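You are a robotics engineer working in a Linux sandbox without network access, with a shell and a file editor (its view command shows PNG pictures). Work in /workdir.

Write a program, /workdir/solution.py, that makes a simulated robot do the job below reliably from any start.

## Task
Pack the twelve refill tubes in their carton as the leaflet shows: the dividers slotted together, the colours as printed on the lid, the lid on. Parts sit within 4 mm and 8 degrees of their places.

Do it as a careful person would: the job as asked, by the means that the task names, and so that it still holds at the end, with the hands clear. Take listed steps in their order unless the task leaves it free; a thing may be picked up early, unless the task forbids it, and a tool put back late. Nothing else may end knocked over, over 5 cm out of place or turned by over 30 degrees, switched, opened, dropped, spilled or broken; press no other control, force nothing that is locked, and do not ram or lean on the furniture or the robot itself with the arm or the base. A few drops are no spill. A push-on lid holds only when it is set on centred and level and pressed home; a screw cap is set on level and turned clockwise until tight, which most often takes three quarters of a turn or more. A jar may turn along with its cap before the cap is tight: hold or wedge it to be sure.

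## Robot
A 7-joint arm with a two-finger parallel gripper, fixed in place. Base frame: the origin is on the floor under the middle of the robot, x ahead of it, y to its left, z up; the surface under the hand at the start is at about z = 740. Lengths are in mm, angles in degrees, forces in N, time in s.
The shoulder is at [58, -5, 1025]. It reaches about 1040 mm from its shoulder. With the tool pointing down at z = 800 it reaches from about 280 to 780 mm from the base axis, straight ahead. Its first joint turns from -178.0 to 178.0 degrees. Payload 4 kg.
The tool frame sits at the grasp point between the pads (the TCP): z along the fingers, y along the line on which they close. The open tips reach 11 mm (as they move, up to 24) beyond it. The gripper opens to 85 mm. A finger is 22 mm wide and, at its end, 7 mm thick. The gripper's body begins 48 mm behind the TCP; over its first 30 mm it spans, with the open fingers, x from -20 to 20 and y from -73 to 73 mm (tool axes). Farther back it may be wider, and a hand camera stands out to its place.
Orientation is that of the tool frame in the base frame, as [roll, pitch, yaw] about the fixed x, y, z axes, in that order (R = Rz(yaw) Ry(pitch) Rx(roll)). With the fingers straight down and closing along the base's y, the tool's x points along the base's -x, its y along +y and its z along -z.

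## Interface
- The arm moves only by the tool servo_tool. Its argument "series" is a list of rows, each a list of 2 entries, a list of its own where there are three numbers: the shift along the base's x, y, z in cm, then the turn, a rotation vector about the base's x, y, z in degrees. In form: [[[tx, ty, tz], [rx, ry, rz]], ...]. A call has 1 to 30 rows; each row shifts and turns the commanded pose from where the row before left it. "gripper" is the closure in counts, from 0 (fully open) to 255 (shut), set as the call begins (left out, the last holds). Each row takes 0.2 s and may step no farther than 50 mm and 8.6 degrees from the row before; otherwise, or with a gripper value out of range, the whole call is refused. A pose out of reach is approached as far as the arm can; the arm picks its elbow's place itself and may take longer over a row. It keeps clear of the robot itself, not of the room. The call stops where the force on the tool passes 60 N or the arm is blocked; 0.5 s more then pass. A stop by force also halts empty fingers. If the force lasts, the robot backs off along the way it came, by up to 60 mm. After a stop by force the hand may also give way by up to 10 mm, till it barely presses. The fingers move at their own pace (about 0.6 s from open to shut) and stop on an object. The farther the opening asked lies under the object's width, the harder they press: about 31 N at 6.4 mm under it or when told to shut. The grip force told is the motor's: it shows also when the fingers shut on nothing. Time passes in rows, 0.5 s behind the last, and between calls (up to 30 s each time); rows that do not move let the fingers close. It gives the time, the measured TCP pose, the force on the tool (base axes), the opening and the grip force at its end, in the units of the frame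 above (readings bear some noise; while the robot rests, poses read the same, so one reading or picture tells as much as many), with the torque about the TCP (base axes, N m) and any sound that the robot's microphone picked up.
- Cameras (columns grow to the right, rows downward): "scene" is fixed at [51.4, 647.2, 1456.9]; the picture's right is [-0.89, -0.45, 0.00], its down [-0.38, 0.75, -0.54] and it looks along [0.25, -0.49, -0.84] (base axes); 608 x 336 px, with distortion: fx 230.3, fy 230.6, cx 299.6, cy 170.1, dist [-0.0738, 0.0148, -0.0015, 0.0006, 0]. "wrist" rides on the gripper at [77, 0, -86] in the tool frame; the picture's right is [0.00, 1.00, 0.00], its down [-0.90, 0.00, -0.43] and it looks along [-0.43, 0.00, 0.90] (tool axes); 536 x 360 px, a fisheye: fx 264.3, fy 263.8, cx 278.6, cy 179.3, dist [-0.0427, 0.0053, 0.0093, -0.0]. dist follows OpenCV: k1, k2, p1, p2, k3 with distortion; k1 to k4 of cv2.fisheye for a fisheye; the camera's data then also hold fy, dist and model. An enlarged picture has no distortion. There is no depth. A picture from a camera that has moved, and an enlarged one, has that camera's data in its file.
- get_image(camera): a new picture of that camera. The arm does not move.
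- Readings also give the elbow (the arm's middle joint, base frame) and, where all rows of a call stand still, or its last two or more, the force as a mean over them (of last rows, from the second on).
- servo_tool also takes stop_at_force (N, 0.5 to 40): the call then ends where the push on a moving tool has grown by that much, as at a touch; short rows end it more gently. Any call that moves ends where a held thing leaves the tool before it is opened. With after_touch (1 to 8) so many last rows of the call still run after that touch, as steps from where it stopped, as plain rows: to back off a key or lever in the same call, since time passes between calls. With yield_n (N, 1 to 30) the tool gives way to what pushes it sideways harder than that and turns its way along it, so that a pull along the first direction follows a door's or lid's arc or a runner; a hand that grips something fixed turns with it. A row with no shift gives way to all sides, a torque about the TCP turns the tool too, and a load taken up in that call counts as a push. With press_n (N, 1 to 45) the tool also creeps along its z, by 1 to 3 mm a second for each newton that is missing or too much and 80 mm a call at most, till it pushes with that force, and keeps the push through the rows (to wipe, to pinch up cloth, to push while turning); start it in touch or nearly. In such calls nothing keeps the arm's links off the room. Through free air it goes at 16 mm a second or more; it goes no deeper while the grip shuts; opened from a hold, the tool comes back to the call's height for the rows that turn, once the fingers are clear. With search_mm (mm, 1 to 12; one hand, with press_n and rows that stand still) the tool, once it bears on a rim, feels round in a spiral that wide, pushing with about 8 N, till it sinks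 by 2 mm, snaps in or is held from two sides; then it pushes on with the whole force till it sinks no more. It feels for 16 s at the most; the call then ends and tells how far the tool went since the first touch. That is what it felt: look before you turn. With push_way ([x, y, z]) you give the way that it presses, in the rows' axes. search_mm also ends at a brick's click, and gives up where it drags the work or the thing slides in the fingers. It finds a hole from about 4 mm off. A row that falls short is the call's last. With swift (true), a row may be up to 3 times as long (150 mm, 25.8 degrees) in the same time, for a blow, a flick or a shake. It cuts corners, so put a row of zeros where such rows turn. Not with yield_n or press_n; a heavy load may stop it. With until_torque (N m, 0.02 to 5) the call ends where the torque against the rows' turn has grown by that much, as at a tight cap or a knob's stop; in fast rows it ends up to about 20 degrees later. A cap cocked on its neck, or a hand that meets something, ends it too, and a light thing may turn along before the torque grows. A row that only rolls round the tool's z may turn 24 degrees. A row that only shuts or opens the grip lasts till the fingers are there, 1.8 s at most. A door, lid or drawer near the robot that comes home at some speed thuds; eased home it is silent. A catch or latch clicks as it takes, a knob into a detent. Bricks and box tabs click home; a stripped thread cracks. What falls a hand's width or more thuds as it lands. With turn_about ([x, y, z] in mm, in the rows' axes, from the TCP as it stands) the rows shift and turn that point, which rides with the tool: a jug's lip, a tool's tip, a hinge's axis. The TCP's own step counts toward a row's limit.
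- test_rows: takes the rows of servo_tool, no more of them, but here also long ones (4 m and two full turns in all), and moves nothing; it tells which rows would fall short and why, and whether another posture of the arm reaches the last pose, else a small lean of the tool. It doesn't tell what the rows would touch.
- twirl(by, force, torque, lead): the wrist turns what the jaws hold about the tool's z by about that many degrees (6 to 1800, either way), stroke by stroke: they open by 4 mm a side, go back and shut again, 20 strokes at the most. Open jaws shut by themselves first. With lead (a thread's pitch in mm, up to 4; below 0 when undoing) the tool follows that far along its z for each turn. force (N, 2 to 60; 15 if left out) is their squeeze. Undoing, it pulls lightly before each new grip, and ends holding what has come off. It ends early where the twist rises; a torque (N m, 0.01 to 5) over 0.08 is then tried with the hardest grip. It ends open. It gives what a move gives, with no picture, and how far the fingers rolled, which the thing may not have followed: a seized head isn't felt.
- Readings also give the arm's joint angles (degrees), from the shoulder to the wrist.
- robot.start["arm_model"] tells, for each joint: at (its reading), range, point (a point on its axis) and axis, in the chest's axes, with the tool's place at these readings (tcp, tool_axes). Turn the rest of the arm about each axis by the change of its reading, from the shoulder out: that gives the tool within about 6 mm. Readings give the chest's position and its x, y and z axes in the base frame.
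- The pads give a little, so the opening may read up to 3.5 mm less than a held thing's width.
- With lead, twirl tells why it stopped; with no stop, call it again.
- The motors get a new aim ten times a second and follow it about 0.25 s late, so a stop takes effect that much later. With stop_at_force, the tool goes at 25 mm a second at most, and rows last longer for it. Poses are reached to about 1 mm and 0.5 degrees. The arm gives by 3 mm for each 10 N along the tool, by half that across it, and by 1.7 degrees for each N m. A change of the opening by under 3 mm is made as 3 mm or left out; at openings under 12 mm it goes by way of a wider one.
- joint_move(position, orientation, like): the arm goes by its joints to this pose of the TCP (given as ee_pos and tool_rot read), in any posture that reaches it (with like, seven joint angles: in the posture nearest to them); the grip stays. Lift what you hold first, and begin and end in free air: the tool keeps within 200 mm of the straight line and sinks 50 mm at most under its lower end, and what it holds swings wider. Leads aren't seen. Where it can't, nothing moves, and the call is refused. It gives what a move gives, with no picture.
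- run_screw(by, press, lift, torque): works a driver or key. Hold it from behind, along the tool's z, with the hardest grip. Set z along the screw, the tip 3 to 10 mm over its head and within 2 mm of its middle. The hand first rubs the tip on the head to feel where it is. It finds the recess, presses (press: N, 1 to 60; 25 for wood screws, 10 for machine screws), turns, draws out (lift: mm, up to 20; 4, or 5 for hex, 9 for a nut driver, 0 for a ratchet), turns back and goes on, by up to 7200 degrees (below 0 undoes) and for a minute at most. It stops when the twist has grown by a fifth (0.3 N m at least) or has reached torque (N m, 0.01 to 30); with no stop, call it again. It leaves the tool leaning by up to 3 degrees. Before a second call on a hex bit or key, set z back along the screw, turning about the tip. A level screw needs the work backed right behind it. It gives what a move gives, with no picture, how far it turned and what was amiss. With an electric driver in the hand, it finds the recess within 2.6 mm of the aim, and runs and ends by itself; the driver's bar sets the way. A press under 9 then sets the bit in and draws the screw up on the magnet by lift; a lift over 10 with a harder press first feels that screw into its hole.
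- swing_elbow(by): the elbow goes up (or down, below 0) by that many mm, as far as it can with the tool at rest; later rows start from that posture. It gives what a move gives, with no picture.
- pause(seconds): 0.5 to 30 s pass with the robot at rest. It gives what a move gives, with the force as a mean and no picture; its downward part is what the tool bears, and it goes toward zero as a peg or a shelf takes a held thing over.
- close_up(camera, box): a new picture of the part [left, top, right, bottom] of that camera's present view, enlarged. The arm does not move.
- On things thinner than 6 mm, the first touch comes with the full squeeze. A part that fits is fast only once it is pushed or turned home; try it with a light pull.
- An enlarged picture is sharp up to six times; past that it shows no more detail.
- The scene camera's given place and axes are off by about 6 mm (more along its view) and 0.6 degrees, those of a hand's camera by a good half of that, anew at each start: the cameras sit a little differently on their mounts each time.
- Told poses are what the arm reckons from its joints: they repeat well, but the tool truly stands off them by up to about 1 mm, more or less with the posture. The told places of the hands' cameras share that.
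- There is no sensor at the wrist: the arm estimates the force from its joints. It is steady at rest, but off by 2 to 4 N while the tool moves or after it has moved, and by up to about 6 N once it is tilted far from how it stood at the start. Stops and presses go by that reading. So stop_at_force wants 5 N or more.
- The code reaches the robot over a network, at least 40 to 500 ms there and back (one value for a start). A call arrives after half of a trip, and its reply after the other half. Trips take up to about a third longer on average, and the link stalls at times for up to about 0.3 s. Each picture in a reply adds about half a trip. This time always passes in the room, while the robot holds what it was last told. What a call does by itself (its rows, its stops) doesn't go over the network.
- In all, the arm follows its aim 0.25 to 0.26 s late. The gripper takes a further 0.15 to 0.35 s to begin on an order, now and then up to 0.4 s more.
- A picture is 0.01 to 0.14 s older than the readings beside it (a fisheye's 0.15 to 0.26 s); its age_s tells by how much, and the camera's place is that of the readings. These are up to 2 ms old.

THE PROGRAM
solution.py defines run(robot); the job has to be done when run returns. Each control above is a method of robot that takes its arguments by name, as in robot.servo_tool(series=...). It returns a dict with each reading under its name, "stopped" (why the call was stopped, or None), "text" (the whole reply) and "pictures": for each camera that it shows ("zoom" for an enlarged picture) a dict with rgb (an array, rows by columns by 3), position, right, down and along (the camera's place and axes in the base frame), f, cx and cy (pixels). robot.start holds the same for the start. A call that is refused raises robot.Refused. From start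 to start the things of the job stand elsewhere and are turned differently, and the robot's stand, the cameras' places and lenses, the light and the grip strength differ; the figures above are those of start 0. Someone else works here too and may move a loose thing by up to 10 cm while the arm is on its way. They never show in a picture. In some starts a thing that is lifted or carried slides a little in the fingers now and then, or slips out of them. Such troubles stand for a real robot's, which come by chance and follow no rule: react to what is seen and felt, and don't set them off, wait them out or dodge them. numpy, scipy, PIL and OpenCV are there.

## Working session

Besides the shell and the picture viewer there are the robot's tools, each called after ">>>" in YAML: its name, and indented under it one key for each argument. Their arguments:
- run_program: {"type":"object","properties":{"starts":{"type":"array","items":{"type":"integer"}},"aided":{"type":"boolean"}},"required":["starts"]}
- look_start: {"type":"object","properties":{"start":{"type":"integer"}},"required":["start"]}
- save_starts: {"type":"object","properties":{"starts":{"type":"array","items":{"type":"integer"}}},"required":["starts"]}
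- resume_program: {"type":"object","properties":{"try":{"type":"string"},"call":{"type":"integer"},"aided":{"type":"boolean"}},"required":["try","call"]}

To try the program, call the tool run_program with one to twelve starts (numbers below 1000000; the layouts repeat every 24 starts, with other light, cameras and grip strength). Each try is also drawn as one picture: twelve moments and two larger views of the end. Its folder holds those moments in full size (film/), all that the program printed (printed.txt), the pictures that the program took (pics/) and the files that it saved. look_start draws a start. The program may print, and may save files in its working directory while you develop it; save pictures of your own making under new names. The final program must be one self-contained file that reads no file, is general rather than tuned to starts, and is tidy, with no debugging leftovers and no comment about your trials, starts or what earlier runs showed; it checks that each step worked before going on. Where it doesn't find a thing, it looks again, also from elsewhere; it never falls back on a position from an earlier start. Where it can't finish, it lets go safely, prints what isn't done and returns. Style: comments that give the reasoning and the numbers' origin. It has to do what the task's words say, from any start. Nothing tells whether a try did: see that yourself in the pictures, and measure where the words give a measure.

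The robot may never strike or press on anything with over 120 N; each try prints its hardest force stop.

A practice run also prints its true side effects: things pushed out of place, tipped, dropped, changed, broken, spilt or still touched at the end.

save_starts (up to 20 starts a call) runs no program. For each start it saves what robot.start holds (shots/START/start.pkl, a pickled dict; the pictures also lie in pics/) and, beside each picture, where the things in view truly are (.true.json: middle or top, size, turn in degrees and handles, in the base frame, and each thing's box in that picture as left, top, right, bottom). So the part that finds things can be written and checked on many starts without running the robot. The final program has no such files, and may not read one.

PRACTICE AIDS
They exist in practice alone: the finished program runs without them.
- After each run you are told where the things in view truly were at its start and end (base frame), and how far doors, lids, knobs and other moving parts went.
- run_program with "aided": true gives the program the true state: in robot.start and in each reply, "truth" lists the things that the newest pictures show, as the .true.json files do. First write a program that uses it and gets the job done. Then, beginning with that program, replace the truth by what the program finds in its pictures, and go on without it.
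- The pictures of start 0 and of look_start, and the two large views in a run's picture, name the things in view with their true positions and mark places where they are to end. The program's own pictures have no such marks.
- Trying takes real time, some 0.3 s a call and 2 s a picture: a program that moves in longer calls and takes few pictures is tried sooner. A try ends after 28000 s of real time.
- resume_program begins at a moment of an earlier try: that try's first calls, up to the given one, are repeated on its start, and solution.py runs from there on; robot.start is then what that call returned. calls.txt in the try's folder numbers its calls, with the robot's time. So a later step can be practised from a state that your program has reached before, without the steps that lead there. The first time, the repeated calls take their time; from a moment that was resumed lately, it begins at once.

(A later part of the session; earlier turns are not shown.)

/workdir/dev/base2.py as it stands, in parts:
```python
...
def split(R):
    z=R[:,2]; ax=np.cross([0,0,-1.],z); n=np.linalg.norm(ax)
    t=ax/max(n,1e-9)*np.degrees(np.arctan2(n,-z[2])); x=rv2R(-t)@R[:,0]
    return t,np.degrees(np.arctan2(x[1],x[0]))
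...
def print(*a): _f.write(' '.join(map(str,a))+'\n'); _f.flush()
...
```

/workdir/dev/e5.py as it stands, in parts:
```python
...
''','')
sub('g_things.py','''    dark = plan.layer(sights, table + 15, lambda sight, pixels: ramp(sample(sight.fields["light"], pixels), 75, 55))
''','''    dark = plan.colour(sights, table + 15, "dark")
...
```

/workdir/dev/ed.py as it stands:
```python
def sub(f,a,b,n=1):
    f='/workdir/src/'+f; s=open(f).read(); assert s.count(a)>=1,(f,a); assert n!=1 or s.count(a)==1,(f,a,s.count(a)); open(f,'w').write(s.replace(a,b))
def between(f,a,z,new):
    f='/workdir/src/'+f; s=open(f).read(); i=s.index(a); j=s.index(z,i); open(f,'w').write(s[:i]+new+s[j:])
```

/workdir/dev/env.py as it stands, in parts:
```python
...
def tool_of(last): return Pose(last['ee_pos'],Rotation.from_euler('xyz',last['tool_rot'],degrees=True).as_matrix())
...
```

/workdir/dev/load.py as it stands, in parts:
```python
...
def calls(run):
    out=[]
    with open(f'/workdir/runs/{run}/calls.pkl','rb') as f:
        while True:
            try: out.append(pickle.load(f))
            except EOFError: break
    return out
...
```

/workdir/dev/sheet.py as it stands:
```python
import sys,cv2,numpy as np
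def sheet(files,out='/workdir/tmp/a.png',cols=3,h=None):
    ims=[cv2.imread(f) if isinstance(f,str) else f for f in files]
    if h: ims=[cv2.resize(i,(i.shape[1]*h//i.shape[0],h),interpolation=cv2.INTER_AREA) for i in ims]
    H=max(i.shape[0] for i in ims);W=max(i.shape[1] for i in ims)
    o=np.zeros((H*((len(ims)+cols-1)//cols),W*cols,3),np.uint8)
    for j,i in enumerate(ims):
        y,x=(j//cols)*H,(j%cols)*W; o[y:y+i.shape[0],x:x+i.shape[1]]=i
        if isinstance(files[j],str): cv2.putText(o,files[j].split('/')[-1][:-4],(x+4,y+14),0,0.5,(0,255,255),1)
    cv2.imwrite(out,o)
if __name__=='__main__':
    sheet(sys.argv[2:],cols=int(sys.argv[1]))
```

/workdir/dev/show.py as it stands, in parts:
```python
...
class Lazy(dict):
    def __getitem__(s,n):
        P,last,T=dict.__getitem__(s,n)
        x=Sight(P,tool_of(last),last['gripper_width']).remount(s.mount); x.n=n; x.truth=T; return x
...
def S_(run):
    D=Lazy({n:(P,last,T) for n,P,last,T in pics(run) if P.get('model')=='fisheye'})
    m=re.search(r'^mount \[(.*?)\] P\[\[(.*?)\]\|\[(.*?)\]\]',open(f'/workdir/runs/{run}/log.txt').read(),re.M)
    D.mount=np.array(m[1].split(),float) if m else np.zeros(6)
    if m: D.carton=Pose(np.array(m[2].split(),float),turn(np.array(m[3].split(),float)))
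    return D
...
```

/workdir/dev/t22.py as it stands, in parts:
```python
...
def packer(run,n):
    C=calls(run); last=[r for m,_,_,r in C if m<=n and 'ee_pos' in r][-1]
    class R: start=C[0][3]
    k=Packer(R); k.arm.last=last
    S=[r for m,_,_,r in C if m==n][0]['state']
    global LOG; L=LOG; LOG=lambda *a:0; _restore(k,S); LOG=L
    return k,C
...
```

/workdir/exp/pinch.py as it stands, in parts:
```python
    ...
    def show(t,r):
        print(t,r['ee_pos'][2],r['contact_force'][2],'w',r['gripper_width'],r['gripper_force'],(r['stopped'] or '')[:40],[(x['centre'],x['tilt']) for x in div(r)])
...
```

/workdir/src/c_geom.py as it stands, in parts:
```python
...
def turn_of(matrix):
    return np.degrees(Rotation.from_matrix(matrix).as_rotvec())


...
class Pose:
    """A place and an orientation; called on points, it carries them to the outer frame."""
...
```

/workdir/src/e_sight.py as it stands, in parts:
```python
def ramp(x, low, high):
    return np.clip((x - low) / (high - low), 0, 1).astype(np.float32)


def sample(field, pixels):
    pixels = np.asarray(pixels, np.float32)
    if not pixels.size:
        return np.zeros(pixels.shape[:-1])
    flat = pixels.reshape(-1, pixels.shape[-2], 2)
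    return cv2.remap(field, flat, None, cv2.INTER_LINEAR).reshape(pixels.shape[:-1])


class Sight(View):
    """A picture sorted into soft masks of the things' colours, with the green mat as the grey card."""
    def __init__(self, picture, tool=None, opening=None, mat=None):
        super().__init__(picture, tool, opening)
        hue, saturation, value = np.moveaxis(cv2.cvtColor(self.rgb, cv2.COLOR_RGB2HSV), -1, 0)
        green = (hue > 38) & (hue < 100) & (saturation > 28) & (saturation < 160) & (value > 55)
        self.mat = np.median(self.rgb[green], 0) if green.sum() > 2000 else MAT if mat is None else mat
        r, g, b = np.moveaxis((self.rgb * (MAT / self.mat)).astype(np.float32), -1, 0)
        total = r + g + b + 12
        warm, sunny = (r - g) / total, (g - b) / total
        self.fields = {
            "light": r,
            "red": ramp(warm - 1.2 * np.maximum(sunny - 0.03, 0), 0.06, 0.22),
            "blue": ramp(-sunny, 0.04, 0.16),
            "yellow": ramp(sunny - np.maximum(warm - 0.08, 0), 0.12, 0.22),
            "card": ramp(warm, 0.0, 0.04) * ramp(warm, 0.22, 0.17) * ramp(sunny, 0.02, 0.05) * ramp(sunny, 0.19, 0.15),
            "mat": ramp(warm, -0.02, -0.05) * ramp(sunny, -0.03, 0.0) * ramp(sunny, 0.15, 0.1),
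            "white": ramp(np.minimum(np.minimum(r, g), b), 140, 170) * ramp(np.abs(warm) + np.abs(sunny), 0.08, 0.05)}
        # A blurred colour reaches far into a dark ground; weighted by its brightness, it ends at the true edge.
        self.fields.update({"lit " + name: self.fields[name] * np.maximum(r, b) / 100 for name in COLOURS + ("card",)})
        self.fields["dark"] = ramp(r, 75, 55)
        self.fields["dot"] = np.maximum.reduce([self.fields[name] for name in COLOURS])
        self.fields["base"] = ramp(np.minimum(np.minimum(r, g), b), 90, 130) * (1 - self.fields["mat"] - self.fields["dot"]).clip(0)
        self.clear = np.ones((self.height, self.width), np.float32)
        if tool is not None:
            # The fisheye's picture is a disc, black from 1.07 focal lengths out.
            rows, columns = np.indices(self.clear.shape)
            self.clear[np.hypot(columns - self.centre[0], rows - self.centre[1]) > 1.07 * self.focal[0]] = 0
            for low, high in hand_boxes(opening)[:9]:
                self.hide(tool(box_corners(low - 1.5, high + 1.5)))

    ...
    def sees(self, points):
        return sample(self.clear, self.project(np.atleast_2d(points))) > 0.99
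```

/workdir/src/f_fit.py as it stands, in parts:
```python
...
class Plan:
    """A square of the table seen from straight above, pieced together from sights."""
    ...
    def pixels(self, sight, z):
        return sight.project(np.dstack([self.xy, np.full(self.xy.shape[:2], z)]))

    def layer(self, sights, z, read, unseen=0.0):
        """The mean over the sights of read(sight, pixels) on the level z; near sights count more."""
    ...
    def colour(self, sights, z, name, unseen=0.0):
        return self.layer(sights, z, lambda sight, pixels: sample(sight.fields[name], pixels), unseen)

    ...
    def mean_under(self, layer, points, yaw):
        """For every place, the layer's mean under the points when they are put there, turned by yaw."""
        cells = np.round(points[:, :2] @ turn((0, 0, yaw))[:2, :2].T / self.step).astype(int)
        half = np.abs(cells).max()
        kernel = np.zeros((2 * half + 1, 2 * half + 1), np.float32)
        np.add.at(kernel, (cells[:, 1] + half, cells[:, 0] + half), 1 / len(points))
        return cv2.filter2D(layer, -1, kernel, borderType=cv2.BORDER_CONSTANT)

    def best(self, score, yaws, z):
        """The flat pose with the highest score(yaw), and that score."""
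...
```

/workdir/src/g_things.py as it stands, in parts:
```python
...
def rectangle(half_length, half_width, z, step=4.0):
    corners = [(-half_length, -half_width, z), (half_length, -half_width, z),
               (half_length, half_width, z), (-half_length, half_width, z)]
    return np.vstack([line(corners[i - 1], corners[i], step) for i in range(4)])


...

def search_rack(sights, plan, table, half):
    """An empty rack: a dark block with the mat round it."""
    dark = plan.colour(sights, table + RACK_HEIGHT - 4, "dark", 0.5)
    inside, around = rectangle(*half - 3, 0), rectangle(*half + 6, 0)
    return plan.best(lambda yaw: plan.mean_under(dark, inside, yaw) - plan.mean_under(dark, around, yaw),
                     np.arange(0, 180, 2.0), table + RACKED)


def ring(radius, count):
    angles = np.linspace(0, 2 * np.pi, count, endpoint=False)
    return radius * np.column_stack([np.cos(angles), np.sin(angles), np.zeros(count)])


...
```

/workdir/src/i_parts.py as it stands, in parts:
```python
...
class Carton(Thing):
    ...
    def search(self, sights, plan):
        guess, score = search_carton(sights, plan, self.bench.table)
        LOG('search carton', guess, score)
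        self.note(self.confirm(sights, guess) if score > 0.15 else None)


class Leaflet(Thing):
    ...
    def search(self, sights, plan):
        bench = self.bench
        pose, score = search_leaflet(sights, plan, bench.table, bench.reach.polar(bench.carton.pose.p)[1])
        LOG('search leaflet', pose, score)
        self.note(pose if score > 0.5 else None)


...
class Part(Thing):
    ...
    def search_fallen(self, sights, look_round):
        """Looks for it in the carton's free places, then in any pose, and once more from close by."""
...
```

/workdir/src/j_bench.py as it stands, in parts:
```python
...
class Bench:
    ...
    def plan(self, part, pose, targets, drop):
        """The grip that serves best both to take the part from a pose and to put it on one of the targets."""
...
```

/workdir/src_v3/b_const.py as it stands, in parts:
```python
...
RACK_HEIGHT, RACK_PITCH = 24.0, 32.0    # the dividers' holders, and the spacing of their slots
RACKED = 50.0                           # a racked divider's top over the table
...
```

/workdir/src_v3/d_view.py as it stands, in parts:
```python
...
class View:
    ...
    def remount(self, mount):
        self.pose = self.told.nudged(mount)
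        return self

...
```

```bash
cd /workdir; cat src/h_arm.py; cat dev/rec.py dev/resume.py dev/t22.py dev/show.py dev/show2.py dev/env.py dev/tr.py
```

```text
# ---------------------------------------------------------------- the arm

class Reach:
    """Where the arm gets to, from its link lengths; the elbow is taken to point up."""

    def __init__(self, start):
        model = start["arm_model"]
        chest = Pose(start["chest position"], np.array(start["chest axes"]).T)
        point = chest(model["point"])
        self.shoulder = np.append(point[0][:2], point[1][2])
        axis = np.array(model["axis"]) @ chest.R.T
        self.upper = abs((point[3] - point[1]) @ axis[2])
        self.fore = abs((point[5] - point[3]) @ axis[4])
        self.hand = float(np.linalg.norm(chest(model["tcp"]) - point[5]))

    def polar(self, p):
        d = np.asarray(p)[:2] - self.shoulder[:2]
        return float(np.hypot(*d)), bearing(d)

    def point(self, radius, azimuth, z):
        return np.append(self.shoulder[:2] + radius * heading(azimuth)[:2], z)

    def posture(self, tool):
        """Spare length of the stretched arm, and the angles of joints 4 to 7."""
        wrist = tool.p - self.hand * tool.R[:, 2]
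        radius, azimuth = self.polar(wrist)
        rise = wrist[2] - self.shoulder[2]
        a, b, span = self.upper, self.fore, np.hypot(radius, rise)
        elbow = np.arccos(np.clip((span ** 2 - a * a - b * b) / (2 * a * b), -1, 1))
        pitch = np.pi / 2 - np.arctan2(rise, radius) + np.arctan2(a * np.sin(elbow), b + a * np.cos(elbow))
        M = (turn((0, 0, azimuth)) @ turn((0, np.degrees(pitch), 0))).T @ tool.R
        return (a + b - span, np.degrees(elbow), bearing(M[:, 2]), angle_between(M[:, 2], UP),
                wrap(180 - bearing((-M[2, 0], M[2, 1]))))

    def elbow_height(self, tool):
        wrist = tool.p - self.hand * tool.R[:, 2] - self.shoulder
        a, b, span = self.upper, self.fore, np.linalg.norm(wrist)
        lift = np.arccos(np.clip((a * a + span ** 2 - b * b) / (2 * a * span), -1, 1))
        return self.shoulder[2] + a * np.sin(np.arcsin(wrist[2] / span) + lift)

    def allows(self, tool, spare=8.0):
        """Inside the joints' ranges, and off the straight wrist where the servo would flail."""
        left, elbow, twist, bend, roll = self.posture(tool)
        return left >= spare and elbow < 135 and abs(twist) < 115 and 14 < bend < 108 and abs(roll) < 158


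class Arm:
    """Moves to absolute poses through servo_tool, and keeps the last readings."""

    STILL = [[0.0, 0.0, 0.0], [0.0, 0.0, 0.0]]

    def __init__(self, robot):
        self.robot = robot
        self.reach = Reach(robot.start)
        self.last = robot.start

    @property
    def tool(self):
        axes = Rotation.from_euler("xyz", self.last["tool_rot"], degrees=True).as_matrix()
        return Pose(self.last["ee_pos"], axes)

    @property
    def opening(self):
        return self.last["gripper_width"]

    @property
    def flipped(self):
        """Whether the wrist has passed through the straight position, which leaves joint 7 half a turn off."""
        return self.last["joint angles"][5] < 0

    def way(self, start, goal, step=40.0, arc=True):
        """Poses from start to goal: round the shoulder, and turning the way that keeps joint 7 off its stop."""
        (lean0, yaw0), (lean1, yaw1) = lean_and_yaw(start.R), lean_and_yaw(goal.R)
        (r0, a0), (r1, a1) = self.reach.polar(start.p), self.reach.polar(goal.p)
        spin = wrap(yaw1 - yaw0)
        if arc:
            now = self.last["joint angles"][6]
            roll = self.reach.posture(goal)[4] - now - wrap(self.reach.posture(start)[4] - now)
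            spin += 360 * round((roll + a1 - a0 - spin) / 360)
        length = max(np.linalg.norm(goal.p - start.p), arc * np.radians(abs(a1 - a0)) * max(r0, r1))
        count = max(length / step, (abs(spin) + np.linalg.norm(lean1 - lean0)) / 7.5)
        # A long move starts and ends with a row of half the length, so that nothing is jerked.
        shares = np.ones(max(1, int(np.ceil(count - 1e-6))))
        if len(shares) > 2 and step > 10:
            shares = np.concatenate([[0.5], shares[1:], [0.5]])
        poses = []
        for s in np.cumsum(shares) / shares.sum():
            p = start.p + s * (goal.p - start.p)
            if arc:
                p = self.reach.point(r0 + s * (r1 - r0), a0 + s * (a1 - a0), p[2])
            poses.append(Pose(p, turn((0, 0, yaw0 + s * spin)) @ turn(lean0 + s * (lean1 - lean0)) @ FINGERS_DOWN))
        return poses

    def follow(self, poses, rest=1, **options):
        """Runs through the poses; False if the robot stopped or fell short on the way."""
        rows, before = [], self.tool
        for pose in poses:
            rows.append([((pose.p - before.p) / 10).tolist(), turn_of(pose.R @ before.R.T).tolist()])
            before = pose
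        rows += [self.STILL] * rest
        for first in range(0, len(rows), 30):
            self.last = self.robot.servo_tool(series=rows[first:first + 30], **options)
            if self.last["stopped"] or np.linalg.norm(self.tool.p - poses[min(first + 29, len(poses) - 1)].p) > 6:
                return False
        return True

    def straight(self, goal, step=30.0, **options):
        return self.follow(self.way(self.tool, goal, step, arc=False), **options)

    def raise_elbow(self):
        """The servo shares each turn of the hand with the elbow, which so creeps sideways and down."""
        if self.last["elbow"][2] < self.reach.elbow_height(self.tool) - 30:
            self.last = self.robot.swing_elbow(by=300)

    def unwind(self, tool):
        """Goes by the joints to a pose, with the elbow up and the wrist bent the usual way."""
        like = [self.reach.polar(tool.p)[1], 10.0, 0.0, *self.reach.posture(tool)[1:]]
        angles = Rotation.from_matrix(tool.R).as_euler("xyz", degrees=True)
        try:
            self.last = self.robot.joint_move(position=tool.p.tolist(), orientation=angles.tolist(), like=list(map(float, like)))
        except self.robot.Refused as reason:
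            print("The joints stay as they are:", reason)

    def grip(self, opening):
        """Counts for an opening, from the gripper's own readings; 0 shuts it with the full squeeze."""
        counts = np.interp(opening, (0, 2.9, 18.0, 33.3, 42.8, 85.1), (255, 245, 200, 155, 128, 0))
        self.last = self.robot.servo_tool(series=[self.STILL], gripper=int(round(counts)))

# ======== development only
import pickle as _pk, time as _tm
_f = open('log.txt', 'w')
def LOG(*a):
    with np.printoptions(precision=2, suppress=True, linewidth=200):
        _f.write(' '.join(('%.2f' % x if isinstance(x, float) and abs(x) < 1 else '%.1f' % x if isinstance(x, float) else 'P[%s|%s]' % (np.round(x.p, 1), np.round(turn_of(x.R), 1)) if isinstance(x, Pose) else str(x)) for x in a) + '\n'); _f.flush()
_P = []
_init = Packer.__init__
def _new(s, robot): _init(s, robot); _P.append(s)
Packer.__init__ = _new
def _things(b): return b.parts + [b.carton, b.leaflet, *b.racks]
def _pp(p): return p and (p.p.tolist(), p.R.tolist())
def _state():
    if not _P: return None
    k = _P[0]; b = k.bench
    return dict(things=[(_pp(t.pose), bool(t.known), bool(t.packed), bool(t.lost), t.places.index(t.place) if getattr(t, 'place', None) else None) for t in _things(b)],
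                colours=b.lid.colours, home=_pp(b.lid.home), table=float(b.table), bare=b.bare is not None and b.bare.tolist(), brink=b.brink is not None and b.brink.tolist(), slots=[d.slot for d in b.dividers], mount=k.mount.tolist(), mat=k.mat is not None and k.mat.tolist(),
                held=b.held and b.parts.index(b.held), grip=b.grip and (_pp(b.grip), b.grip.width, b.grip.spread, b.grip.release))
def _restore(k, S):
    b = k.bench; P = lambda p: p and Pose(*p)
    for t, (pose, t.known, t.packed, t.lost, place) in zip(_things(b), S['things']):
        t.pose = P(pose)
        if place is not None: t.place = t.places[place]
    b.lid.colours, b.lid.home, b.table, b.bare = S['colours'], P(S['home']), S['table'], np.array(S['bare'])
    b.brink = np.array(S.get('brink') or [[[-2e3,-2e3]],[[2e3,-2e3]],[[2e3,2e3]],[[-2e3,2e3]]], np.float32)
    for d, slot in zip(b.dividers, S.get('slots', [])): d.slot = slot
    k.mount, k.mat = np.array(S['mount']), np.array(S['mat'])
    if S['held'] is not None: b.held, b.grip = b.parts[S['held']], Grip(P(S['grip'][0]), *S['grip'][1:])
    LOG('mount', k.mount, b.carton.pose)
class Rec:
    def __init__(s, robot):
        s._r = robot; s.start = robot.start; s.Refused = robot.Refused; s.n = 0; s.last = robot.start
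        s.f = open('calls.pkl', 'wb'); _pk.dump((0, 'start', {}, dict(robot.start)), s.f); s.f.flush()
    def __getattr__(s, name):
        def call(**kw):
            s.n += 1
            r = getattr(s._r, name)(**kw)
            _pk.dump((s.n, name, kw, dict(r, state=_state())), s.f); s.f.flush()
            if 'ee_pos' in r:
                extra = [l for l in r['text'].split('\n') if not l.startswith(('time_s', 'ee_pos', 'tool_rot', 'contact_f', 'ft_t', 'gripper_', 'joint', 'elbow', 'chest', 'mean force'))]
                LOG('  #%d' % s.n, name[:5], len(kw.get('series', [])), ' '.join('%s=%s' % (k[:4], v) for k, v in kw.items() if k != 'series'), 't%.0f' % r['time_s'], *r['ee_pos'], '|', *[int(x) for x in r['tool_rot']], 'F', *[int(x) for x in r['contact_force']], 'w', r['gripper_width'], 'g%d' % r['gripper_force'], 'q', *[int(q) for q in r['joint angles']], ' | '.join(e[:110] for e in extra))
            else:
                LOG('  #%d' % s.n, name, kw.get('camera', ''))
            return r
        return call
_run = run
def run(robot):
    import builtins, traceback
    def _p(*a): LOG('PRINT', *a); builtins.print(*a)
    globals()['print'] = _p
    t = _tm.time()
    try: _run(Rec(robot))
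    except Exception: LOG(traceback.format_exc()); raise
    finally: LOG('real', _tm.time() - t, 'cpu', _tm.process_time())
# resume.py RUN CALL [hook.py]: builds a solution.py that goes on from that call with the program's state of then
from load import *
import sys,os
run,n=sys.argv[1],int(sys.argv[2]); C=calls(run); os.system('sh /workdir/dev/build.sh')
S=[r for m,_,_,r in C if m==n][0]['state']; st=C[0][3]
if 'arm_model' not in st: st=calls(open(f'/workdir/runs/{run}/solution.py').read().split('#ORIGIN ')[1].split()[0])[0][3]; 
last=[r for m,_,_,r in C if m<=n and 'ee_pos' in r][-1]
keep={k:st[k] for k in ('arm_model','chest position','chest axes')}
keep.update({k:last[k] for k in ('ee_pos','tool_rot','gripper_width','joint angles','elbow','contact_force')})
hook=open(sys.argv[3]).read() if len(sys.argv)>3 else ''
open('/workdir/solution.py','a').write(f'''
#ORIGIN {run}
_S={S!r}
_rec=Rec.__init__
def _r(s,robot): _rec(s,robot); s.start=dict({keep!r},**robot.start)
Rec.__init__=_r
def HOOK(k): pass
{hook}
def _survey(k): _restore(k,_S); HOOK(k)
Packer.survey=_survey
''')
# replays the way faults
from env import *
import re,os,time
src=open('/workdir/dev/rec.py').read(); exec(src[src.index('def _things'):src.index('class Rec')])
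def packer(run,n):
    C=calls(run); last=[r for m,_,_,r in C if m<=n and 'ee_pos' in r][-1]
    class R: start=C[0][3]
    k=Packer(R); k.arm.last=last
    S=[r for m,_,_,r in C if m==n][0]['state']
    global LOG; L=LOG; LOG=lambda *a:0; _restore(k,S); LOG=L
    return k,C
if __name__=='__main__':
  for run in sorted(os.listdir('/workdir/runs')):
    if run[:3] not in ('024','029'): continue
    L=open(f'/workdir/runs/{run}/log.txt').read().split('\n')
    for i,l in enumerate(L):
        if l.startswith('way fault'):
            n=int(re.match(r'  #(\d+)',L[i+1]).group(1)); k,C=packer(run,n); k.arm.last=[r for m,_,_,r in C if m<n and 'ee_pos' in r][-1]
            m=n
            while len(C[m][2].get('series',[]))==30: m+=1
            end=tool_of(C[m][3]); b=k.bench; t=time.time()
            print(run,n,l,end=' -> '); P=b.way_across(k.arm,b.lifted(k.arm.tool,k.arm.opening),b.lifted(end,k.arm.opening))
            Q=np.array([k.reach.posture(p) for p in P]); print(len(P),'z',round(max(p.p[2] for p in P)),'min',Q.min(0).round(),'max',Q.max(0).round(),'%.1fs'%(time.time()-t))
from env import *
class Lazy(dict):
    def __getitem__(s,n):
        P,last,T=dict.__getitem__(s,n)
        x=Sight(P,tool_of(last),last['gripper_width']).remount(s.mount); x.n=n; x.truth=T; return x
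    def items(s): return ((n,s[n]) for n in list(s))
import re
def S_(run):
    D=Lazy({n:(P,last,T) for n,P,last,T in pics(run) if P.get('model')=='fisheye'})
    m=re.search(r'^mount \[(.*?)\] P\[\[(.*?)\]\|\[(.*?)\]\]',open(f'/workdir/runs/{run}/log.txt').read(),re.M)
    D.mount=np.array(m[1].split(),float) if m else np.zeros(6)
    if m: D.carton=Pose(np.array(m[2].split(),float),turn(np.array(m[3].split(),float)))
    return D
def lab(s):
    im=bgr(s); cv2.putText(im,str(s.n),(4,16),0,.6,(0,255,255),2); return im
from show import *
# show2.py RUN:n,n RUN:n ...
ims=[]
for a in sys.argv[1:]:
    r,ns=a.split(':'); D=S_(r)
    ims+=[lab(D[int(n)]) for n in ns.split(',')]
sheet(ims,cols=3 if len(ims)!=4 else 2)
import glob
from load import *
from sheet import sheet
for _f in sorted(glob.glob('/workdir/src/*.py')): exec(compile(open(_f).read(),_f,'exec'))
def LOG(*a): print(*a)
def tool_of(last): return Pose(last['ee_pos'],Rotation.from_euler('xyz',last['tool_rot'],degrees=True).as_matrix())
def sights(run):
    out=[]
    for n,P,last,T in pics(run):
        if P.get('model')!='fisheye': continue
        t=tool_of(last)
        s=Sight(P,t,last['gripper_width']); s.n=n; s.truth=T; out.append(s)
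    return out
def bgr(s): return s.rgb[...,::-1].copy()
def dots(im,px,c=(0,255,255),k=1):
    for p in np.reshape(px,(-1,2)): cv2.circle(im,tuple(((p+.5)*k*16-8).astype(int).tolist()),12,c,-1,cv2.LINE_AA,4)
    return im
def paint(s):
    F=s.fields; o=np.zeros((s.height,s.width,3),np.float32)
    for k,c in dict(red=(0,0,255),blue=(255,60,0),yellow=(0,255,255),card=(40,90,140),mat=(0,90,0),white=(255,255,255)).items(): o+=F[k][...,None]*c
    return np.clip(o*(0.25+.75*s.clear[...,None])+(1-s.clear[...,None])*(60,0,60),0,255).astype(np.uint8)
SET=(0,1,4,5,10,14,15,17,22,23)
# tr.py RUN name n1 n2: true poses of things of that name in the pictures between these calls, when they change
from load import *
run,name,a,b=sys.argv[1],sys.argv[2],int(sys.argv[3]),int(sys.argv[4])
old=set()
for n,P,last,T in pics(run):
    if a<=n<=b:
        now=['%s(%d,%d,%d y%d t%d z%d-%d)'%(('holder' if 'holder' in t['name'] else ''),*t['centre'],t['yaw'],t['tilt'],*t['foot_top_z']) for t in T or [] if name in t['name']]
        new=[x for x in now if x not in old]; old|=set(now)
        if new: print(n,*new)
```

```bash
cd /workdir/dev; cat load.py; python3 tr.py 037_start27 'short div' 60 140 | cut -c1-260 | head -20; grep -n 'PRINT\|hunt\|get_i' ../runs/037_start27/log.txt | cut -c1-120 | sed -n 18,50p
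```

```text
import pickle,numpy as np,cv2,sys,os
np.set_printoptions(precision=2,suppress=True,linewidth=200)
def calls(run):
    out=[]
    with open(f'/workdir/runs/{run}/calls.pkl','rb') as f:
        while True:
            try: out.append(pickle.load(f))
            except EOFError: break
    return out
def pics(run):
    """(call number, picture, last reading, truth)"""
    out=[];last=None
    for n,name,kw,r in calls(run):
        if 'ee_pos' in r: last=r
        if n>0:
            for c,P in (r.get('pictures') or {}).items(): out.append((n,P,last,r.get('truth')))
    return out
62 (211,324,763 y153 t0 z743-783) (231,363,763 y153 t0 z743-783) (251,402,861 y153 t0 z841-881) (23,547,770 y55 t0 z750-790) (50,529,770 y55 t0 z750-790)
65 (251,402,763 y153 t0 z743-783)
79 (153,514,760 y103 t0 z740-780)
127 (271,441,863 y153 t0 z842-883)
130 (271,442,763 y153 t0 z743-783)
87:  #46 get_image wrist
93:  #49 get_image wrist
97:  #52 get_image wrist
104:  #55 get_image wrist
108:  #58 get_image wrist
113:  #62 get_image wrist
119:  #65 get_image wrist
123:  #68 get_image wrist
130:  #71 get_image wrist
134:  #74 get_image wrist
139:PRINT Again: the short divider slipped out of the fingers
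141:  #79 get_image wrist
145:  #81 get_image wrist
147:  #83 get_image wrist
151:hunt short divider P[[756.3  23.5 814.4]|[ 55.1  84.6 123.3]] 77.1 0.38
153:  #85 get_image wrist
155:  #87 get_image wrist
157:  #89 get_image wrist
158:hunt short divider P[[805.3 -59.7 771.6]|[ 92.9 -26.3 -52.2]] 92.0 0.30
160:  #91 get_image wrist
164:hunt short divider P[[781.4   0.8 802.9]|[ 55.6  84.7 127. ]] 76.1 0.26
166:  #93 get_image wrist
170:hunt short divider P[[225.  471.9 809.4]|[ 56.2 -91.6 -87.2]] 93.1 0.31
172:  #95 get_image wrist
174:  #97 get_image wrist
176:  #99 get_image wrist
177:hunt short divider P[[299.9 457.9 732.7]|[49.7 56.8 16.7]] 75.1 0.22
179:  #101 get_image wrist
183:hunt short divider P[[-259.7  609.3  741.3]|[  2.4 131.8  49.3]] 123.8 0.19
185:  #103 get_image wrist
189:hunt short divider P[[239.7 502.1 811.5]|[ 51.9 -93.8 -84.7]] 93.6 0.29
191:  #105 get_image wrist
195:hunt short divider P[[-629.9 -188.4  830.1]|[ 21.7 -12.3  50.2]] 24.1 0.20
```

```bash
cd /workdir/dev; for r in 037_start31 037_start47; do echo $r; python3 tr.py $r 'short div' 55 140 | cut -c1-260 | head -14; grep 'PRINT\|hunt\|get_i' ../runs/$r/log.txt | cut -c1-90 | sed -n 15,45p | tr '\n' ';' | sed 's/get_image wrist//g'; echo; done
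```

```text
037_start31
57 (384,424,763 y34 t0 z743-783) (360,460,763 y-146 t0 z743-783) (63,527,770 y30 t0 z750-790) (80,500,770 y30 t0 z750-790) (96,472,770 y30 t0 z750-790)
60 (360,461,763 y-146 t0 z743-783)
70 (73,518,780 y34 t35 z758-802) (80,499,770 y30 t0 z750-790) (96,471,770 y30 t0 z750-790)
90 (73,515,773 y30 t57 z761-785) (80,498,770 y30 t4 z750-790) (335,497,862 y34 t0 z842-883)
93 (384,425,763 y34 t0 z743-783) (335,497,763 y34 t0 z743-783)
96 (385,425,763 y34 t0 z743-783)
106 (138,527,773 y43 t58 z761-785) (149,512,770 y43 t4 z750-790)
123 (132,534,775 y43 t47 z761-790) (142,520,770 y43 t3 z750-790)
128 (126,538,772 y43 t64 z762-782) (140,523,778 y43 t11 z757-799)
  #36 ;  #39 ;  #42 ;PRINT Again: the short divider was not between the fingers;  #45 ;  #47 ;  #50 ;  #54 ;  #57 ;  #60 ;  #63 ;  #66 ;PRINT Again: the short divider slipped out of the fingers;  #70 ;  #72 ;  #74 ;hunt short divider P[[ 65.7 527.9 769.2]|[  38.5 -134.7  -84.1]] 116.1 0.64;  #76 ;  #78 ;  #80 ;hunt short divider P[[ 64.5 527.7 762.4]|[  43.4 -151.9  -46.5]] 143.9 0.84;  #83 ;  #86 ;  #90 ;  #93 ;  #96 ;PRINT Again: the short divider could not be taken where it lay;  #106 ;  #108 ;  #110 ;hunt short divider P[[126.1 539.5 769.2]|[  47.4 -125.2  -82.6]] 113.1 0.84;
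037_start47
55 (549,-516,763 y-94 t0 z743-783) (505,-513,763 y-94 t0 z743-783) (705,-333,770 y-100 t0 z750-790) (674,-323,770 y-100 t0 z750-790) (643,-314,770 y-100 t0 z750-790)
62 (461,-511,863 y-94 t0 z843-883)
65 (461,-510,763 y-94 t0 z743-783)
78 (417,-501,861 y-94 t0 z841-882)
83 (674,-323,862 y-100 t0 z842-882)
88 (674,-324,770 y-100 t0 z750-790)
100 (661,-333,765 y-100 t90 z764-767) (642,-314,770 y-100 t3 z750-790)
120 (600,-311,765 y-101 t90 z764-767) (582,-293,770 y-101 t4 z750-790)
136 (601,-311,765 y-100 t90 z764-767) (582,-293,770 y-100 t0 z750-790)
  #36 ;  #39 ;  #42 ;  #46 ;  #49 ;  #52 ;  #55 ;  #58 ;  #62 ;  #65 ;  #68 ;  #71 ;  #74 ;  #78 ;PRINT Again: the short divider missed its place, 67 mm short of home;  #83 ;  #88 ;  #90 ;  #93 ;  #96 ;PRINT Again: the short divider slipped out of the fingers;  #100 ;  #102 ;  #104 ;hunt short divider P[[ 644.4 -330.2  752. ]|[ 78.4 -98.4 -57.3]] 116.5 0.75;  #106 ;  #108 ;  #110 ;hunt short divider P[[ 683.7 -337.4  756.3]|[89.9 74.5 54. ]] 109.7 0.77;PRINT Again: the short divider could not be taken where it lay;  #120 ;
```

```bash
cd /workdir/dev; cat > t50.py <<'E'
from t22 import *
import show, t22
def case(run,n,far,near,name,lost=True):
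    k,C=packer(run,n); D=show.S_(run); b=k.bench
    def mk(m):
        P,last,T=dict.__getitem__(D,m); s=Sight(P,tool_of(last),last['gripper_width']).remount(k.mount); s.truth=T; return s
    part=[p for p in b.parts if p.lost and name in p.name][0]
    S=[mk(m) for m in far]; N=[mk(m) for m in near]
    t=time.time()
    part.search(S,Plan(part.pose.p,450,2.5))
    if part.lost: part.search_fallen(S,lambda p:(print('look at',p),N or S)[1])
    T=[x for s in S+N for x in (s.truth or []) if name in x['name']]
    c=part.pose(part.body[0].mean(0))
    print('==>',run,n,part.known,'c',c,'yaw %.1f tilt %.1f'%(part.pose.yaw,part.pose.tilt),'%.1fs'%(time.time()-t))
    if T:
        x=min(T,key=lambda x:np.linalg.norm(x['centre']-c)); print('    true',x['centre'],x['yaw'],x['tilt'],x['foot_top_z'])
    return k,part
if __name__=='__main__':
    import env
    case('037_start27',79,[81,83],[],'short div')
    case('037_start31',70,[72,74],[76,78,80],'short div')
    case('037_start47',100,[102,104],[106,108,110],'short div')
E
python3 t50.py 2>&1 | grep -v '^  fit' | cut -c1-200
```

```text
hunt short divider <env.Pose object at 0x7f8c7aa98230> 0.706935703754425
look at [153.37 514.82 763.01]
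hunt short divider <env.Pose object at 0x7f8c79fe2b10> 0.706935703754425
==> 037_start27 79 True c [153.26 515.21 760.77] yaw 102.6 tilt 0.0 2.2s
    true [153.0, 514.0, 760.0] 103.0 0 [740.0, 780.0]
hunt short divider <env.Pose object at 0x7f8c7c717710> 0.8146644532680511
look at [ 73.03 519.01 778.26]
hunt short divider <env.Pose object at 0x7f8c7c715790> 0.8269075055917104
==> 037_start31 70 True c [ 72.56 518.57 779.  ] yaw 33.3 tilt 35.2 2.7s
    true [73.0, 518.0, 780.0] 34.0 35 [758.0, 802.0]
hunt short divider <env.Pose object at 0x7f8c7c4f92b0> 0.8540427386760712
look at [ 662.26 -332.77  764.34]
hunt short divider <env.Pose object at 0x7f8c7c4f97f0> 0.8249561587969462
==> 037_start47 100 True c [ 661.41 -333.5   765.22] yaw 79.7 tilt 90.0 2.5s
    true [661.0, -333.0, 765.0] -100.0 90 [764.0, 767.0]
```

```bash
cd /workdir/dev; cat >> env.py <<'E'
Pose.__repr__=lambda x:'P[%s|%s]' % (np.round(x.p, 1), np.round(turn_of(x.R), 1))
E
for r in 016_start23 017_start5 034_start8 036_start8 034_start16 037_start24 037_start26 037_start29 037_start34 037_start38; do echo $r $(grep 'PRINT A\|^hunt\|get_i' ../runs/$r/log.txt | cut -c1-60 | grep -A9 'slipped' | sed 's/get_image wrist//g; s/PRINT Again: the//; s/out of the fingers//; s/P\[.*//' | tr '\n' ' ' | cut -c1-420); done
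```

```text
016_start23 short divider slipped #101 #103 #105 hunt short divider #107 #109 #112 hunt short divider #115 -- blue tube slipped #456 #458 #460 #463 #466 #470 #472 #475 #478
017_start5 short divider slipped #95 #97 #99 hunt short divider #101 #103 #105 hunt short divider #108 -- short divider slipped #157 #159 #161 hunt short divider #163 #165 #167 hunt short divider #170 -- short divider slipped #217 #219 #221 hunt short divider #223 #225 #227 hunt short divider #230
034_start8 short divider slipped #30 #32 #34 #37 #40 #44 #47 #50 #53 -- blue tube slipped #229 #231 #233 hunt blue tube #235 #237 #240 hunt blue tube #243
036_start8 blue tube slipped #55 #57 #59 hunt blue tube #61 #63 #66 hunt blue tube #70 -- blue tube slipped #185 #187 #189 hunt blue tube #191 #193 #195 hunt blue tube #199
034_start16 red tube slipped #192 #194 #196 hunt red tube #198 #200 #202 hunt red tube #205
037_start24
037_start26
037_start29
037_start34
037_start38 red tube slipped #201 #203 #205 hunt red tube #207 #209 #211 hunt red tube #214
```

```bash
cd /workdir/dev; cat > t51.py <<'E'
from t50 import *
import traceback
for a in [('016_start23',101,[103,105],[107,109,112],'short div'),('017_start5',95,[97,99],[101,103,105],'short div'),('017_start5',157,[159,161],[163,165,167],'short div'),('017_start5',217,[219,221],[223,225,227],'short div'),
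 ('034_start8',229,[231,233],[235,237,240],'blue tube'),('036_start8',55,[57,59],[61,63,66],'blue tube'),('036_start8',185,[187,189],[191,193,195],'blue tube'),('034_start16',192,[194,196],[198,200,202],'red tube'),('037_start38',201,[203,205],[207,209,211],'red tube')]:
    try: case(*a)
    except Exception as e: print(a[:2],'EXC',repr(e)[:100],traceback.format_exc().split('\n')[-5][:150])
E
python3 t51.py 2>&1 | grep -v '^  fit\|^look' | cut -c1-200
```

```text
('016_start23', 101) EXC KeyError('state')   File "/workdir/dev/t22.py", line 9, in packer
('017_start5', 95) EXC KeyError('state')   File "/workdir/dev/t22.py", line 9, in packer
('017_start5', 157) EXC KeyError('state')   File "/workdir/dev/t22.py", line 9, in packer
('017_start5', 217) EXC KeyError('state')   File "/workdir/dev/t22.py", line 9, in packer
search rack P[[198.1 675.1 790.9]|[  0.   0. 132.]] 0.6845122575759888
hunt blue tube P[[404.8 515.4 839.3]|[-3.1  3.4 87. ]] 0.5344209782779217
search rack P[[125.3 574.  790.9]|[ 0.  0. 18.]] 0.45891326665878296
search rack P[[204.1 669.1 790.9]|[  0.   0. 132.]] 0.7868614196777344
hunt blue tube P[[404.5 512.9 847.8]|[-135.2  116.2    0.4]] 0.5861123576760292
==> 034_start8 229 True c [406.02 514.7  842.87] yaw 93.3 tilt 178.3 3.2s
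search rack P[[193.3 672.  790.9]|[ 0.  0. 44.]] 0.5975746512413025
search rack P[[198.1 681.1 790.9]|[  0.   0. 134.]] 0.531901478767395
hunt blue tube P[[253.8 465.6 764.2]|[48.6 74.1 -3.5]] 0.9263839274644852
search rack P[[193.3 672.  790.9]|[ 0.  0. 44.]] 0.5882511734962463
search rack P[[208.1 671.1 790.9]|[  0.   0. 134.]] 0.5095794200897217
hunt blue tube P[[254.3 464.9 763.1]|[  8.9  88.  -50.1]] 0.9026672119895617
==> 036_start8 55 True c [254.62 465.82 756.14] yaw -37.4 tilt 90.7 3.8s
search rack P[[199.3 670.  790.9]|[ 0.  0. 42.]] 0.5380803346633911
search rack P[[338.1 533.1 790.9]|[  0.   0. 134.]] 0.6116145849227905
hunt blue tube P[[439.2 254.4 762.4]|[ 53.9  80.4 -87.9]] 0.9179240557888674
search rack P[[229.3 634.  790.9]|[ 0.  0. 46.]] 0.49045535922050476
search rack P[[154.1 549.1 790.9]|[ 0.  0. 92.]] 0.5295165777206421
hunt blue tube P[[440.1 255.4 762.4]|[ 80.5  61.4 -51.9]] 0.9112007717291514
==> 036_start8 185 True c [439.17 254.28 756.17] yaw 89.1 tilt 89.0 3.2s
hunt red tube P[[690.2 233.5 764.9]|[-81.8  31.9  53.1]] 0.9758933782577515
hunt red tube P[[688.9 232.7 762.9]|[-77.1  69.4  78.4]] 0.9253740658362707
==> 034_start16 192 True c [691.35 234.14 756.1 ] yaw 98.3 tilt 90.3 1.4s
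search rack P[[585.  442.4 789.4]|[0. 0. 0.]] 0.4301961660385132
search rack P[[597.1 434.7 789.4]|[ 0.  0. 90.]] 0.7902928590774536
hunt red tube P[[735.  -12.9 760.7]|[-7.2 87.4 42.6]] 0.9854715317487717
search rack P[[599.1 420.7 789.4]|[ 0.  0. 90.]] 0.7439618110656738
hunt red tube P[[735.8 -12.6 758.3]|[-20.4  81.8  29. ]] 0.9479588816563288
==> 037_start38 201 True c [736.39 -14.31 754.84] yaw 30.6 tilt 88.2 2.5s
```

```bash
cd /workdir/dev; cat > t52.py <<'E'
from t50 import *
import env
for run in ('037_start24','037_start26','037_start29','037_start34','037_start38'):
    D=show.S_(run); C=calls(run); rows=[]
    st={m:r.get('state') for m,_,_,r in C}
    truth={}
    for n in D:
        P,last,T=dict.__getitem__(D,n)
        for x in T or []:
            if 'holder' in x['name']: truth[round(max(x['size']))]=x
    print(run,[(x['name'],x['centre'],x['yaw'],x['size']) for x in truth.values()])
E
python3 t52.py | cut -c1-330; python3 -c "
from load import *
T=calls('037_start24')[0][3]['truth']
print([ (t['name']) for t in T])"
```

```text
037_start24 []
037_start26 []
037_start29 []
037_start34 []
037_start38 []
['tube carton', 'short divider', 'short divider', 'short divider', 'short divider', 'short divider', 'long divider', 'red refill tube', 'blue refill tube', 'yellow refill tube', 'yellow refill tube', 'red refill tube', 'blue refill tube', 'blue refill tube', 'red refill tube', 'yellow refill tube']
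```

```bash
cd /workdir/dev; cat > t52.py <<'E'
from t50 import *
ims=[]
for run,n,sets in (('036_start8',185,[[187,189],[191,193,195]]),('037_start38',201,[[203,205],[207,209,211]])):
    k,C=packer(run,n); D=show.S_(run); b=k.bench
    print([r.pose for r in b.racks])
    for ns in sets:
        S=[D[m].remount(k.mount) for m in ns]
        for r in b.racks:
            pl=Plan(r.pose.p,200)
            print(ns,[round(s.sees(r.pose(r.shape)).mean(),2) for s in S],search_rack(S,pl,b.table,r.body[0,1,:2]))
        pl=Plan((b.racks[0].pose.p+b.racks[1].pose.p)/2,300)
        rgb=np.dstack([pl.layer(S,b.table+20,lambda s,px:sample(s.rgb[...,c].astype(np.float32),px)) for c in (2,1,0)]).clip(0,255).astype(np.uint8)
        d=(pl.colour(S,b.table+20,'dark',0.5)*255).astype(np.uint8)
        ims.append(np.vstack([rgb,np.dstack([d]*3)]))
cv2.imwrite('/workdir/tmp/a.png',np.hstack(ims))
E
python3 t52.py | cut -c1-330
```

```text
[P[[103.3 574.  790.9]|[ 0.   0.  18.9]], P[[184.1 671.1 790.9]|[  0.    0.  -47.6]]]
[187, 189] [np.float64(1.0), np.float64(1.0)] (P[[199.3 670.  790.9]|[ 0.  0. 42.]], 0.5380803346633911)
[187, 189] [np.float64(1.0), np.float64(1.0)] (P[[338.1 533.1 790.9]|[  0.   0. 134.]], 0.6116145849227905)
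[191, 193, 195] [np.float64(0.0), np.float64(1.0), np.float64(0.0)] (P[[229.3 634.  790.9]|[ 0.  0. 46.]], 0.49045535922050476)
[191, 193, 195] [np.float64(0.0), np.float64(0.7), np.float64(0.0)] (P[[326.1 561.1 790.9]|[  0.   0. 134.]], 0.5269676446914673)
[P[[491.  524.4 789.4]|[0.  0.  3.1]], P[[585.1 448.7 789.4]|[  0.   0. -90.]]]
[203, 205] [np.float64(0.87), np.float64(0.92)] (P[[585.  442.4 789.4]|[0. 0. 0.]], 0.4301961660385132)
[203, 205] [np.float64(1.0), np.float64(1.0)] (P[[597.1 434.7 789.4]|[ 0.  0. 90.]], 0.7902928590774536)
[207, 209, 211] [np.float64(0.0), np.float64(0.47), np.float64(0.0)] (P[[509.  490.4 789.4]|[0. 0. 2.]], 0.42169296741485596)
[207, 209, 211] [np.float64(0.0), np.float64(0.98), np.float64(0.0)] (P[[599.1 420.7 789.4]|[ 0.  0. 90.]], 0.7439618110656738)
```

View /workdir/tmp/a.png

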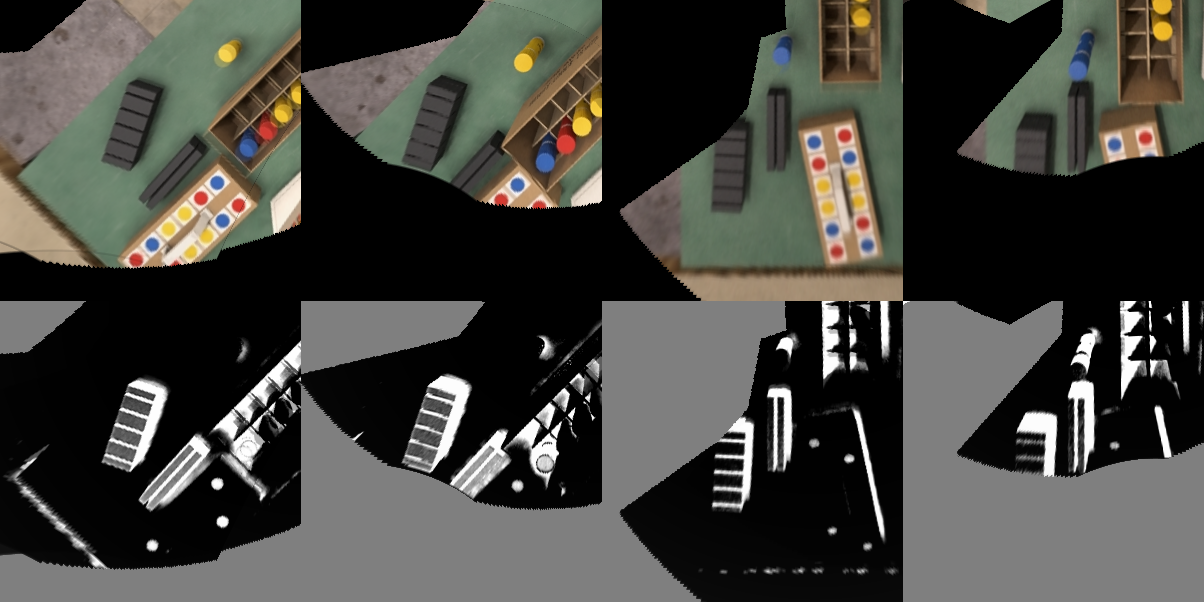

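```bash
cd /workdir/dev; python3 - <<'E'
from ed import *
sub('e_sight','''        self.fields["dark"] = ramp(r, 75, 55)
''','''        self.fields["dark"] = ramp(r, 75, 55)
        self.fields["grey"] = ramp(r, 105, 90) * ramp(np.abs(warm) + np.abs(sunny), 0.08, 0.05)
''')
between('g_things','def search_rack','def ring','''def search_rack(sights, plan, table, half):
    """An empty rack: its footprint is where a sight shows dark grey both at its top's height and at its foot's."""
    def read(sight, pixels):
        return np.minimum(sample(sight.fields["grey"], pixels), sample(sight.fields["grey"], plan.pixels(sight, table)))
    grey = plan.layer(sights, table + RACK_HEIGHT, read, 0.5)
    inside, around = rectangle(*half - 2, 0), rectangle(*half + 4, 0)
    return plan.best(lambda yaw: plan.mean_under(grey, inside, yaw) - plan.mean_under(grey, around, yaw),
                     np.arange(0, 180, 1.5), table + RACKED)


''')
E
cat ed.py; sed -i "s/d=(pl.colour(S,b.table+20,'dark',0.5)/d=(pl.colour(S,b.table+20,'grey',0.5)/" t52.py; python3 t52.py | cut -c1-330
```

```text
def sub(f,a,b,n=1):
    f='/workdir/src/'+f; s=open(f).read(); assert s.count(a)>=1,(f,a); assert n!=1 or s.count(a)==1,(f,a,s.count(a)); open(f,'w').write(s.replace(a,b))
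def between(f,a,z,new):
    f='/workdir/src/'+f; s=open(f).read(); i=s.index(a); j=s.index(z,i); open(f,'w').write(s[:i]+new+s[j:])
[P[[103.3 574.  790.9]|[ 0.   0.  18.9]], P[[184.1 671.1 790.9]|[  0.    0.  -47.6]]]
[187, 189] [np.float64(1.0), np.float64(1.0)] (P[[199.3 670.  790.9]|[ 0.  0. 42.]], 0.5380803346633911)
[187, 189] [np.float64(1.0), np.float64(1.0)] (P[[338.1 533.1 790.9]|[  0.   0. 134.]], 0.6116145849227905)Traceback (most recent call last):
  File "<stdin>", line 2, in <module>
  File "/workdir/dev/ed.py", line 2, in sub
    f='/workdir/src/'+f; s=open(f).read(); assert s.count(a)>=1,(f,a); assert n!=1 or s.count(a)==1,(f,a,s.count(a)); open(f,'w').write(s.replace(a,b))
                           ~~~~^^^
FileNotFoundError: [Errno 2] No such file or directory: '/workdir/src/e_sight'
Traceback (most recent call last):
  File "/workdir/dev/t52.py", line 13, in <module>
    d=(pl.colour(S,b.table+20,'grey',0.5)*255).astype(np.uint8)
       ~~~~~~~~~^^^^^^^^^^^^^^^^^^^^^^^^^
  File "/workdir/src/f_fit.py", line 26, in colour
    return self.layer(sights, z, lambda sight, pixels: sample(sight.fields[name], pixels), unseen)
           ~~~~~~~~~~^^^^^^^^^^^^^^^^^^^^^^^^^^^^^^^^^^^^^^^^^^^^^^^^^^^^^^^^^^^^^^^^^^^^^^^^^^^^^
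  File "/workdir/src/f_fit.py", line 22, in layer
    total, weight = total + share * read(sight, pixels), weight + share
                                    ~~~~^^^^^^^^^^^^^^^
  File "/workdir/src/f_fit.py", line 26, in <lambda>
    return self.layer(sights, z, lambda sight, pixels: sample(sight.fields[name], pixels), unseen)
                                                              ~~~~~~~~~~~~^^^^^^
KeyError: 'grey'
```

View /workdir/tmp/a.png

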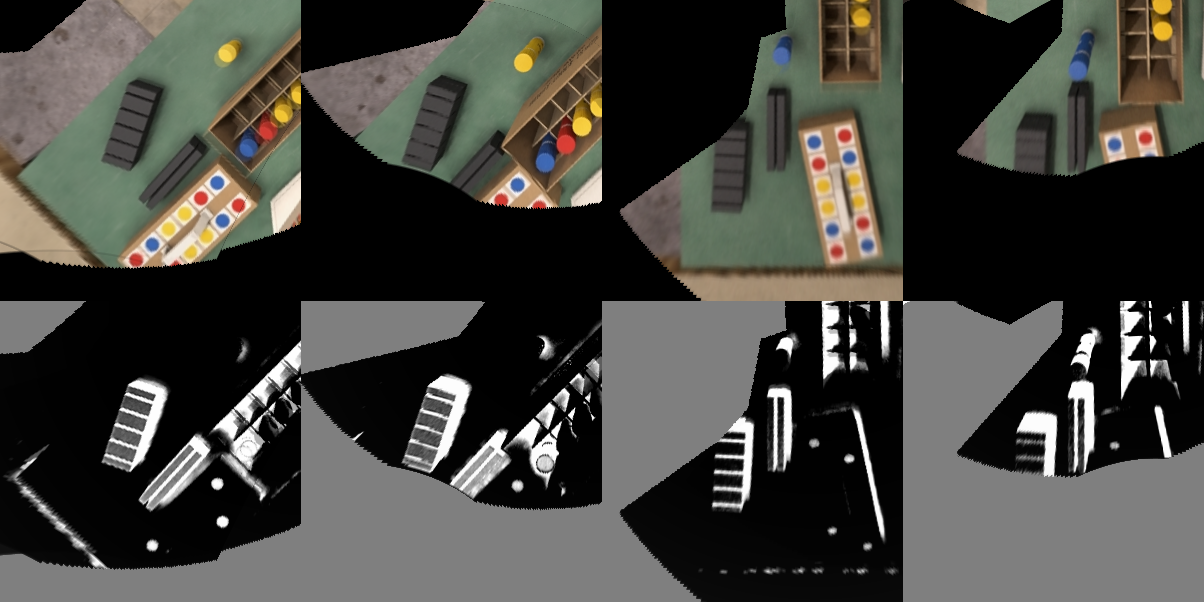

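```bash
cd /workdir/dev; sed -i "s#f='/workdir/src/'+f;#f='/workdir/src/'+f+('' if f.endswith('.py') else '.py');#g" ed.py; python3 - <<'E'
from ed import *
sub('e_sight','''        self.fields["dark"] = ramp(r, 75, 55)
''','''        self.fields["dark"] = ramp(r, 75, 55)
        self.fields["grey"] = ramp(r, 105, 90) * ramp(np.abs(warm) + np.abs(sunny), 0.08, 0.05)
''')
between('g_things','def search_rack','def ring','''def search_rack(sights, plan, table, half):
    """An empty rack: its footprint is where a sight shows dark grey both at its top's height and at its foot's."""
    def read(sight, pixels):
        return np.minimum(sample(sight.fields["grey"], pixels), sample(sight.fields["grey"], plan.pixels(sight, table)))
    grey = plan.layer(sights, table + RACK_HEIGHT, read, 0.5)
    inside, around = rectangle(*half - 2, 0), rectangle(*half + 4, 0)
    return plan.best(lambda yaw: plan.mean_under(grey, inside, yaw) - plan.mean_under(grey, around, yaw),
                     np.arange(0, 180, 1.5), table + RACKED)


''')
E
python3 t52.py | cut -c1-330 | sed 's/np.float64//g'
```

```text
[P[[103.3 574.  790.9]|[ 0.   0.  18.9]], P[[184.1 671.1 790.9]|[  0.    0.  -47.6]]]
[187, 189] [(1.0), (1.0)] (P[[105.3 576.  790.9]|[ 0.   0.  19.5]], 0.5031164288520813)
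[187, 189] [(1.0), (1.0)] (P[[184.1 675.1 790.9]|[  0.    0.  133.5]], 0.8135152459144592)
[191, 193, 195] [(0.0), (1.0), (0.0)] (P[[101.3 574.  790.9]|[ 0.  0. 18.]], 0.5963911414146423)
[191, 193, 195] [(0.0), (0.7), (0.0)] (P[[ 92.1 569.1 790.9]|[  0.   0. 108.]], 0.48007819056510925)
[P[[491.  524.4 789.4]|[0.  0.  3.1]], P[[585.1 448.7 789.4]|[  0.   0. -90.]]]
[203, 205] [(0.87), (0.92)] (P[[493.  526.4 789.4]|[0. 0. 3.]], 0.604452908039093)
[203, 205] [(1.0), (1.0)] (P[[585.1 448.7 789.4]|[ 0.   0.  88.5]], 0.6539239287376404)
[207, 209, 211] [(0.0), (0.47), (0.0)] (P[[599.  460.4 789.4]|[0. 0. 0.]], 0.3572051525115967)
[207, 209, 211] [(0.0), (0.98), (0.0)] (P[[585.1 456.7 789.4]|[ 0.   0.  88.5]], 0.74989914894104)
```

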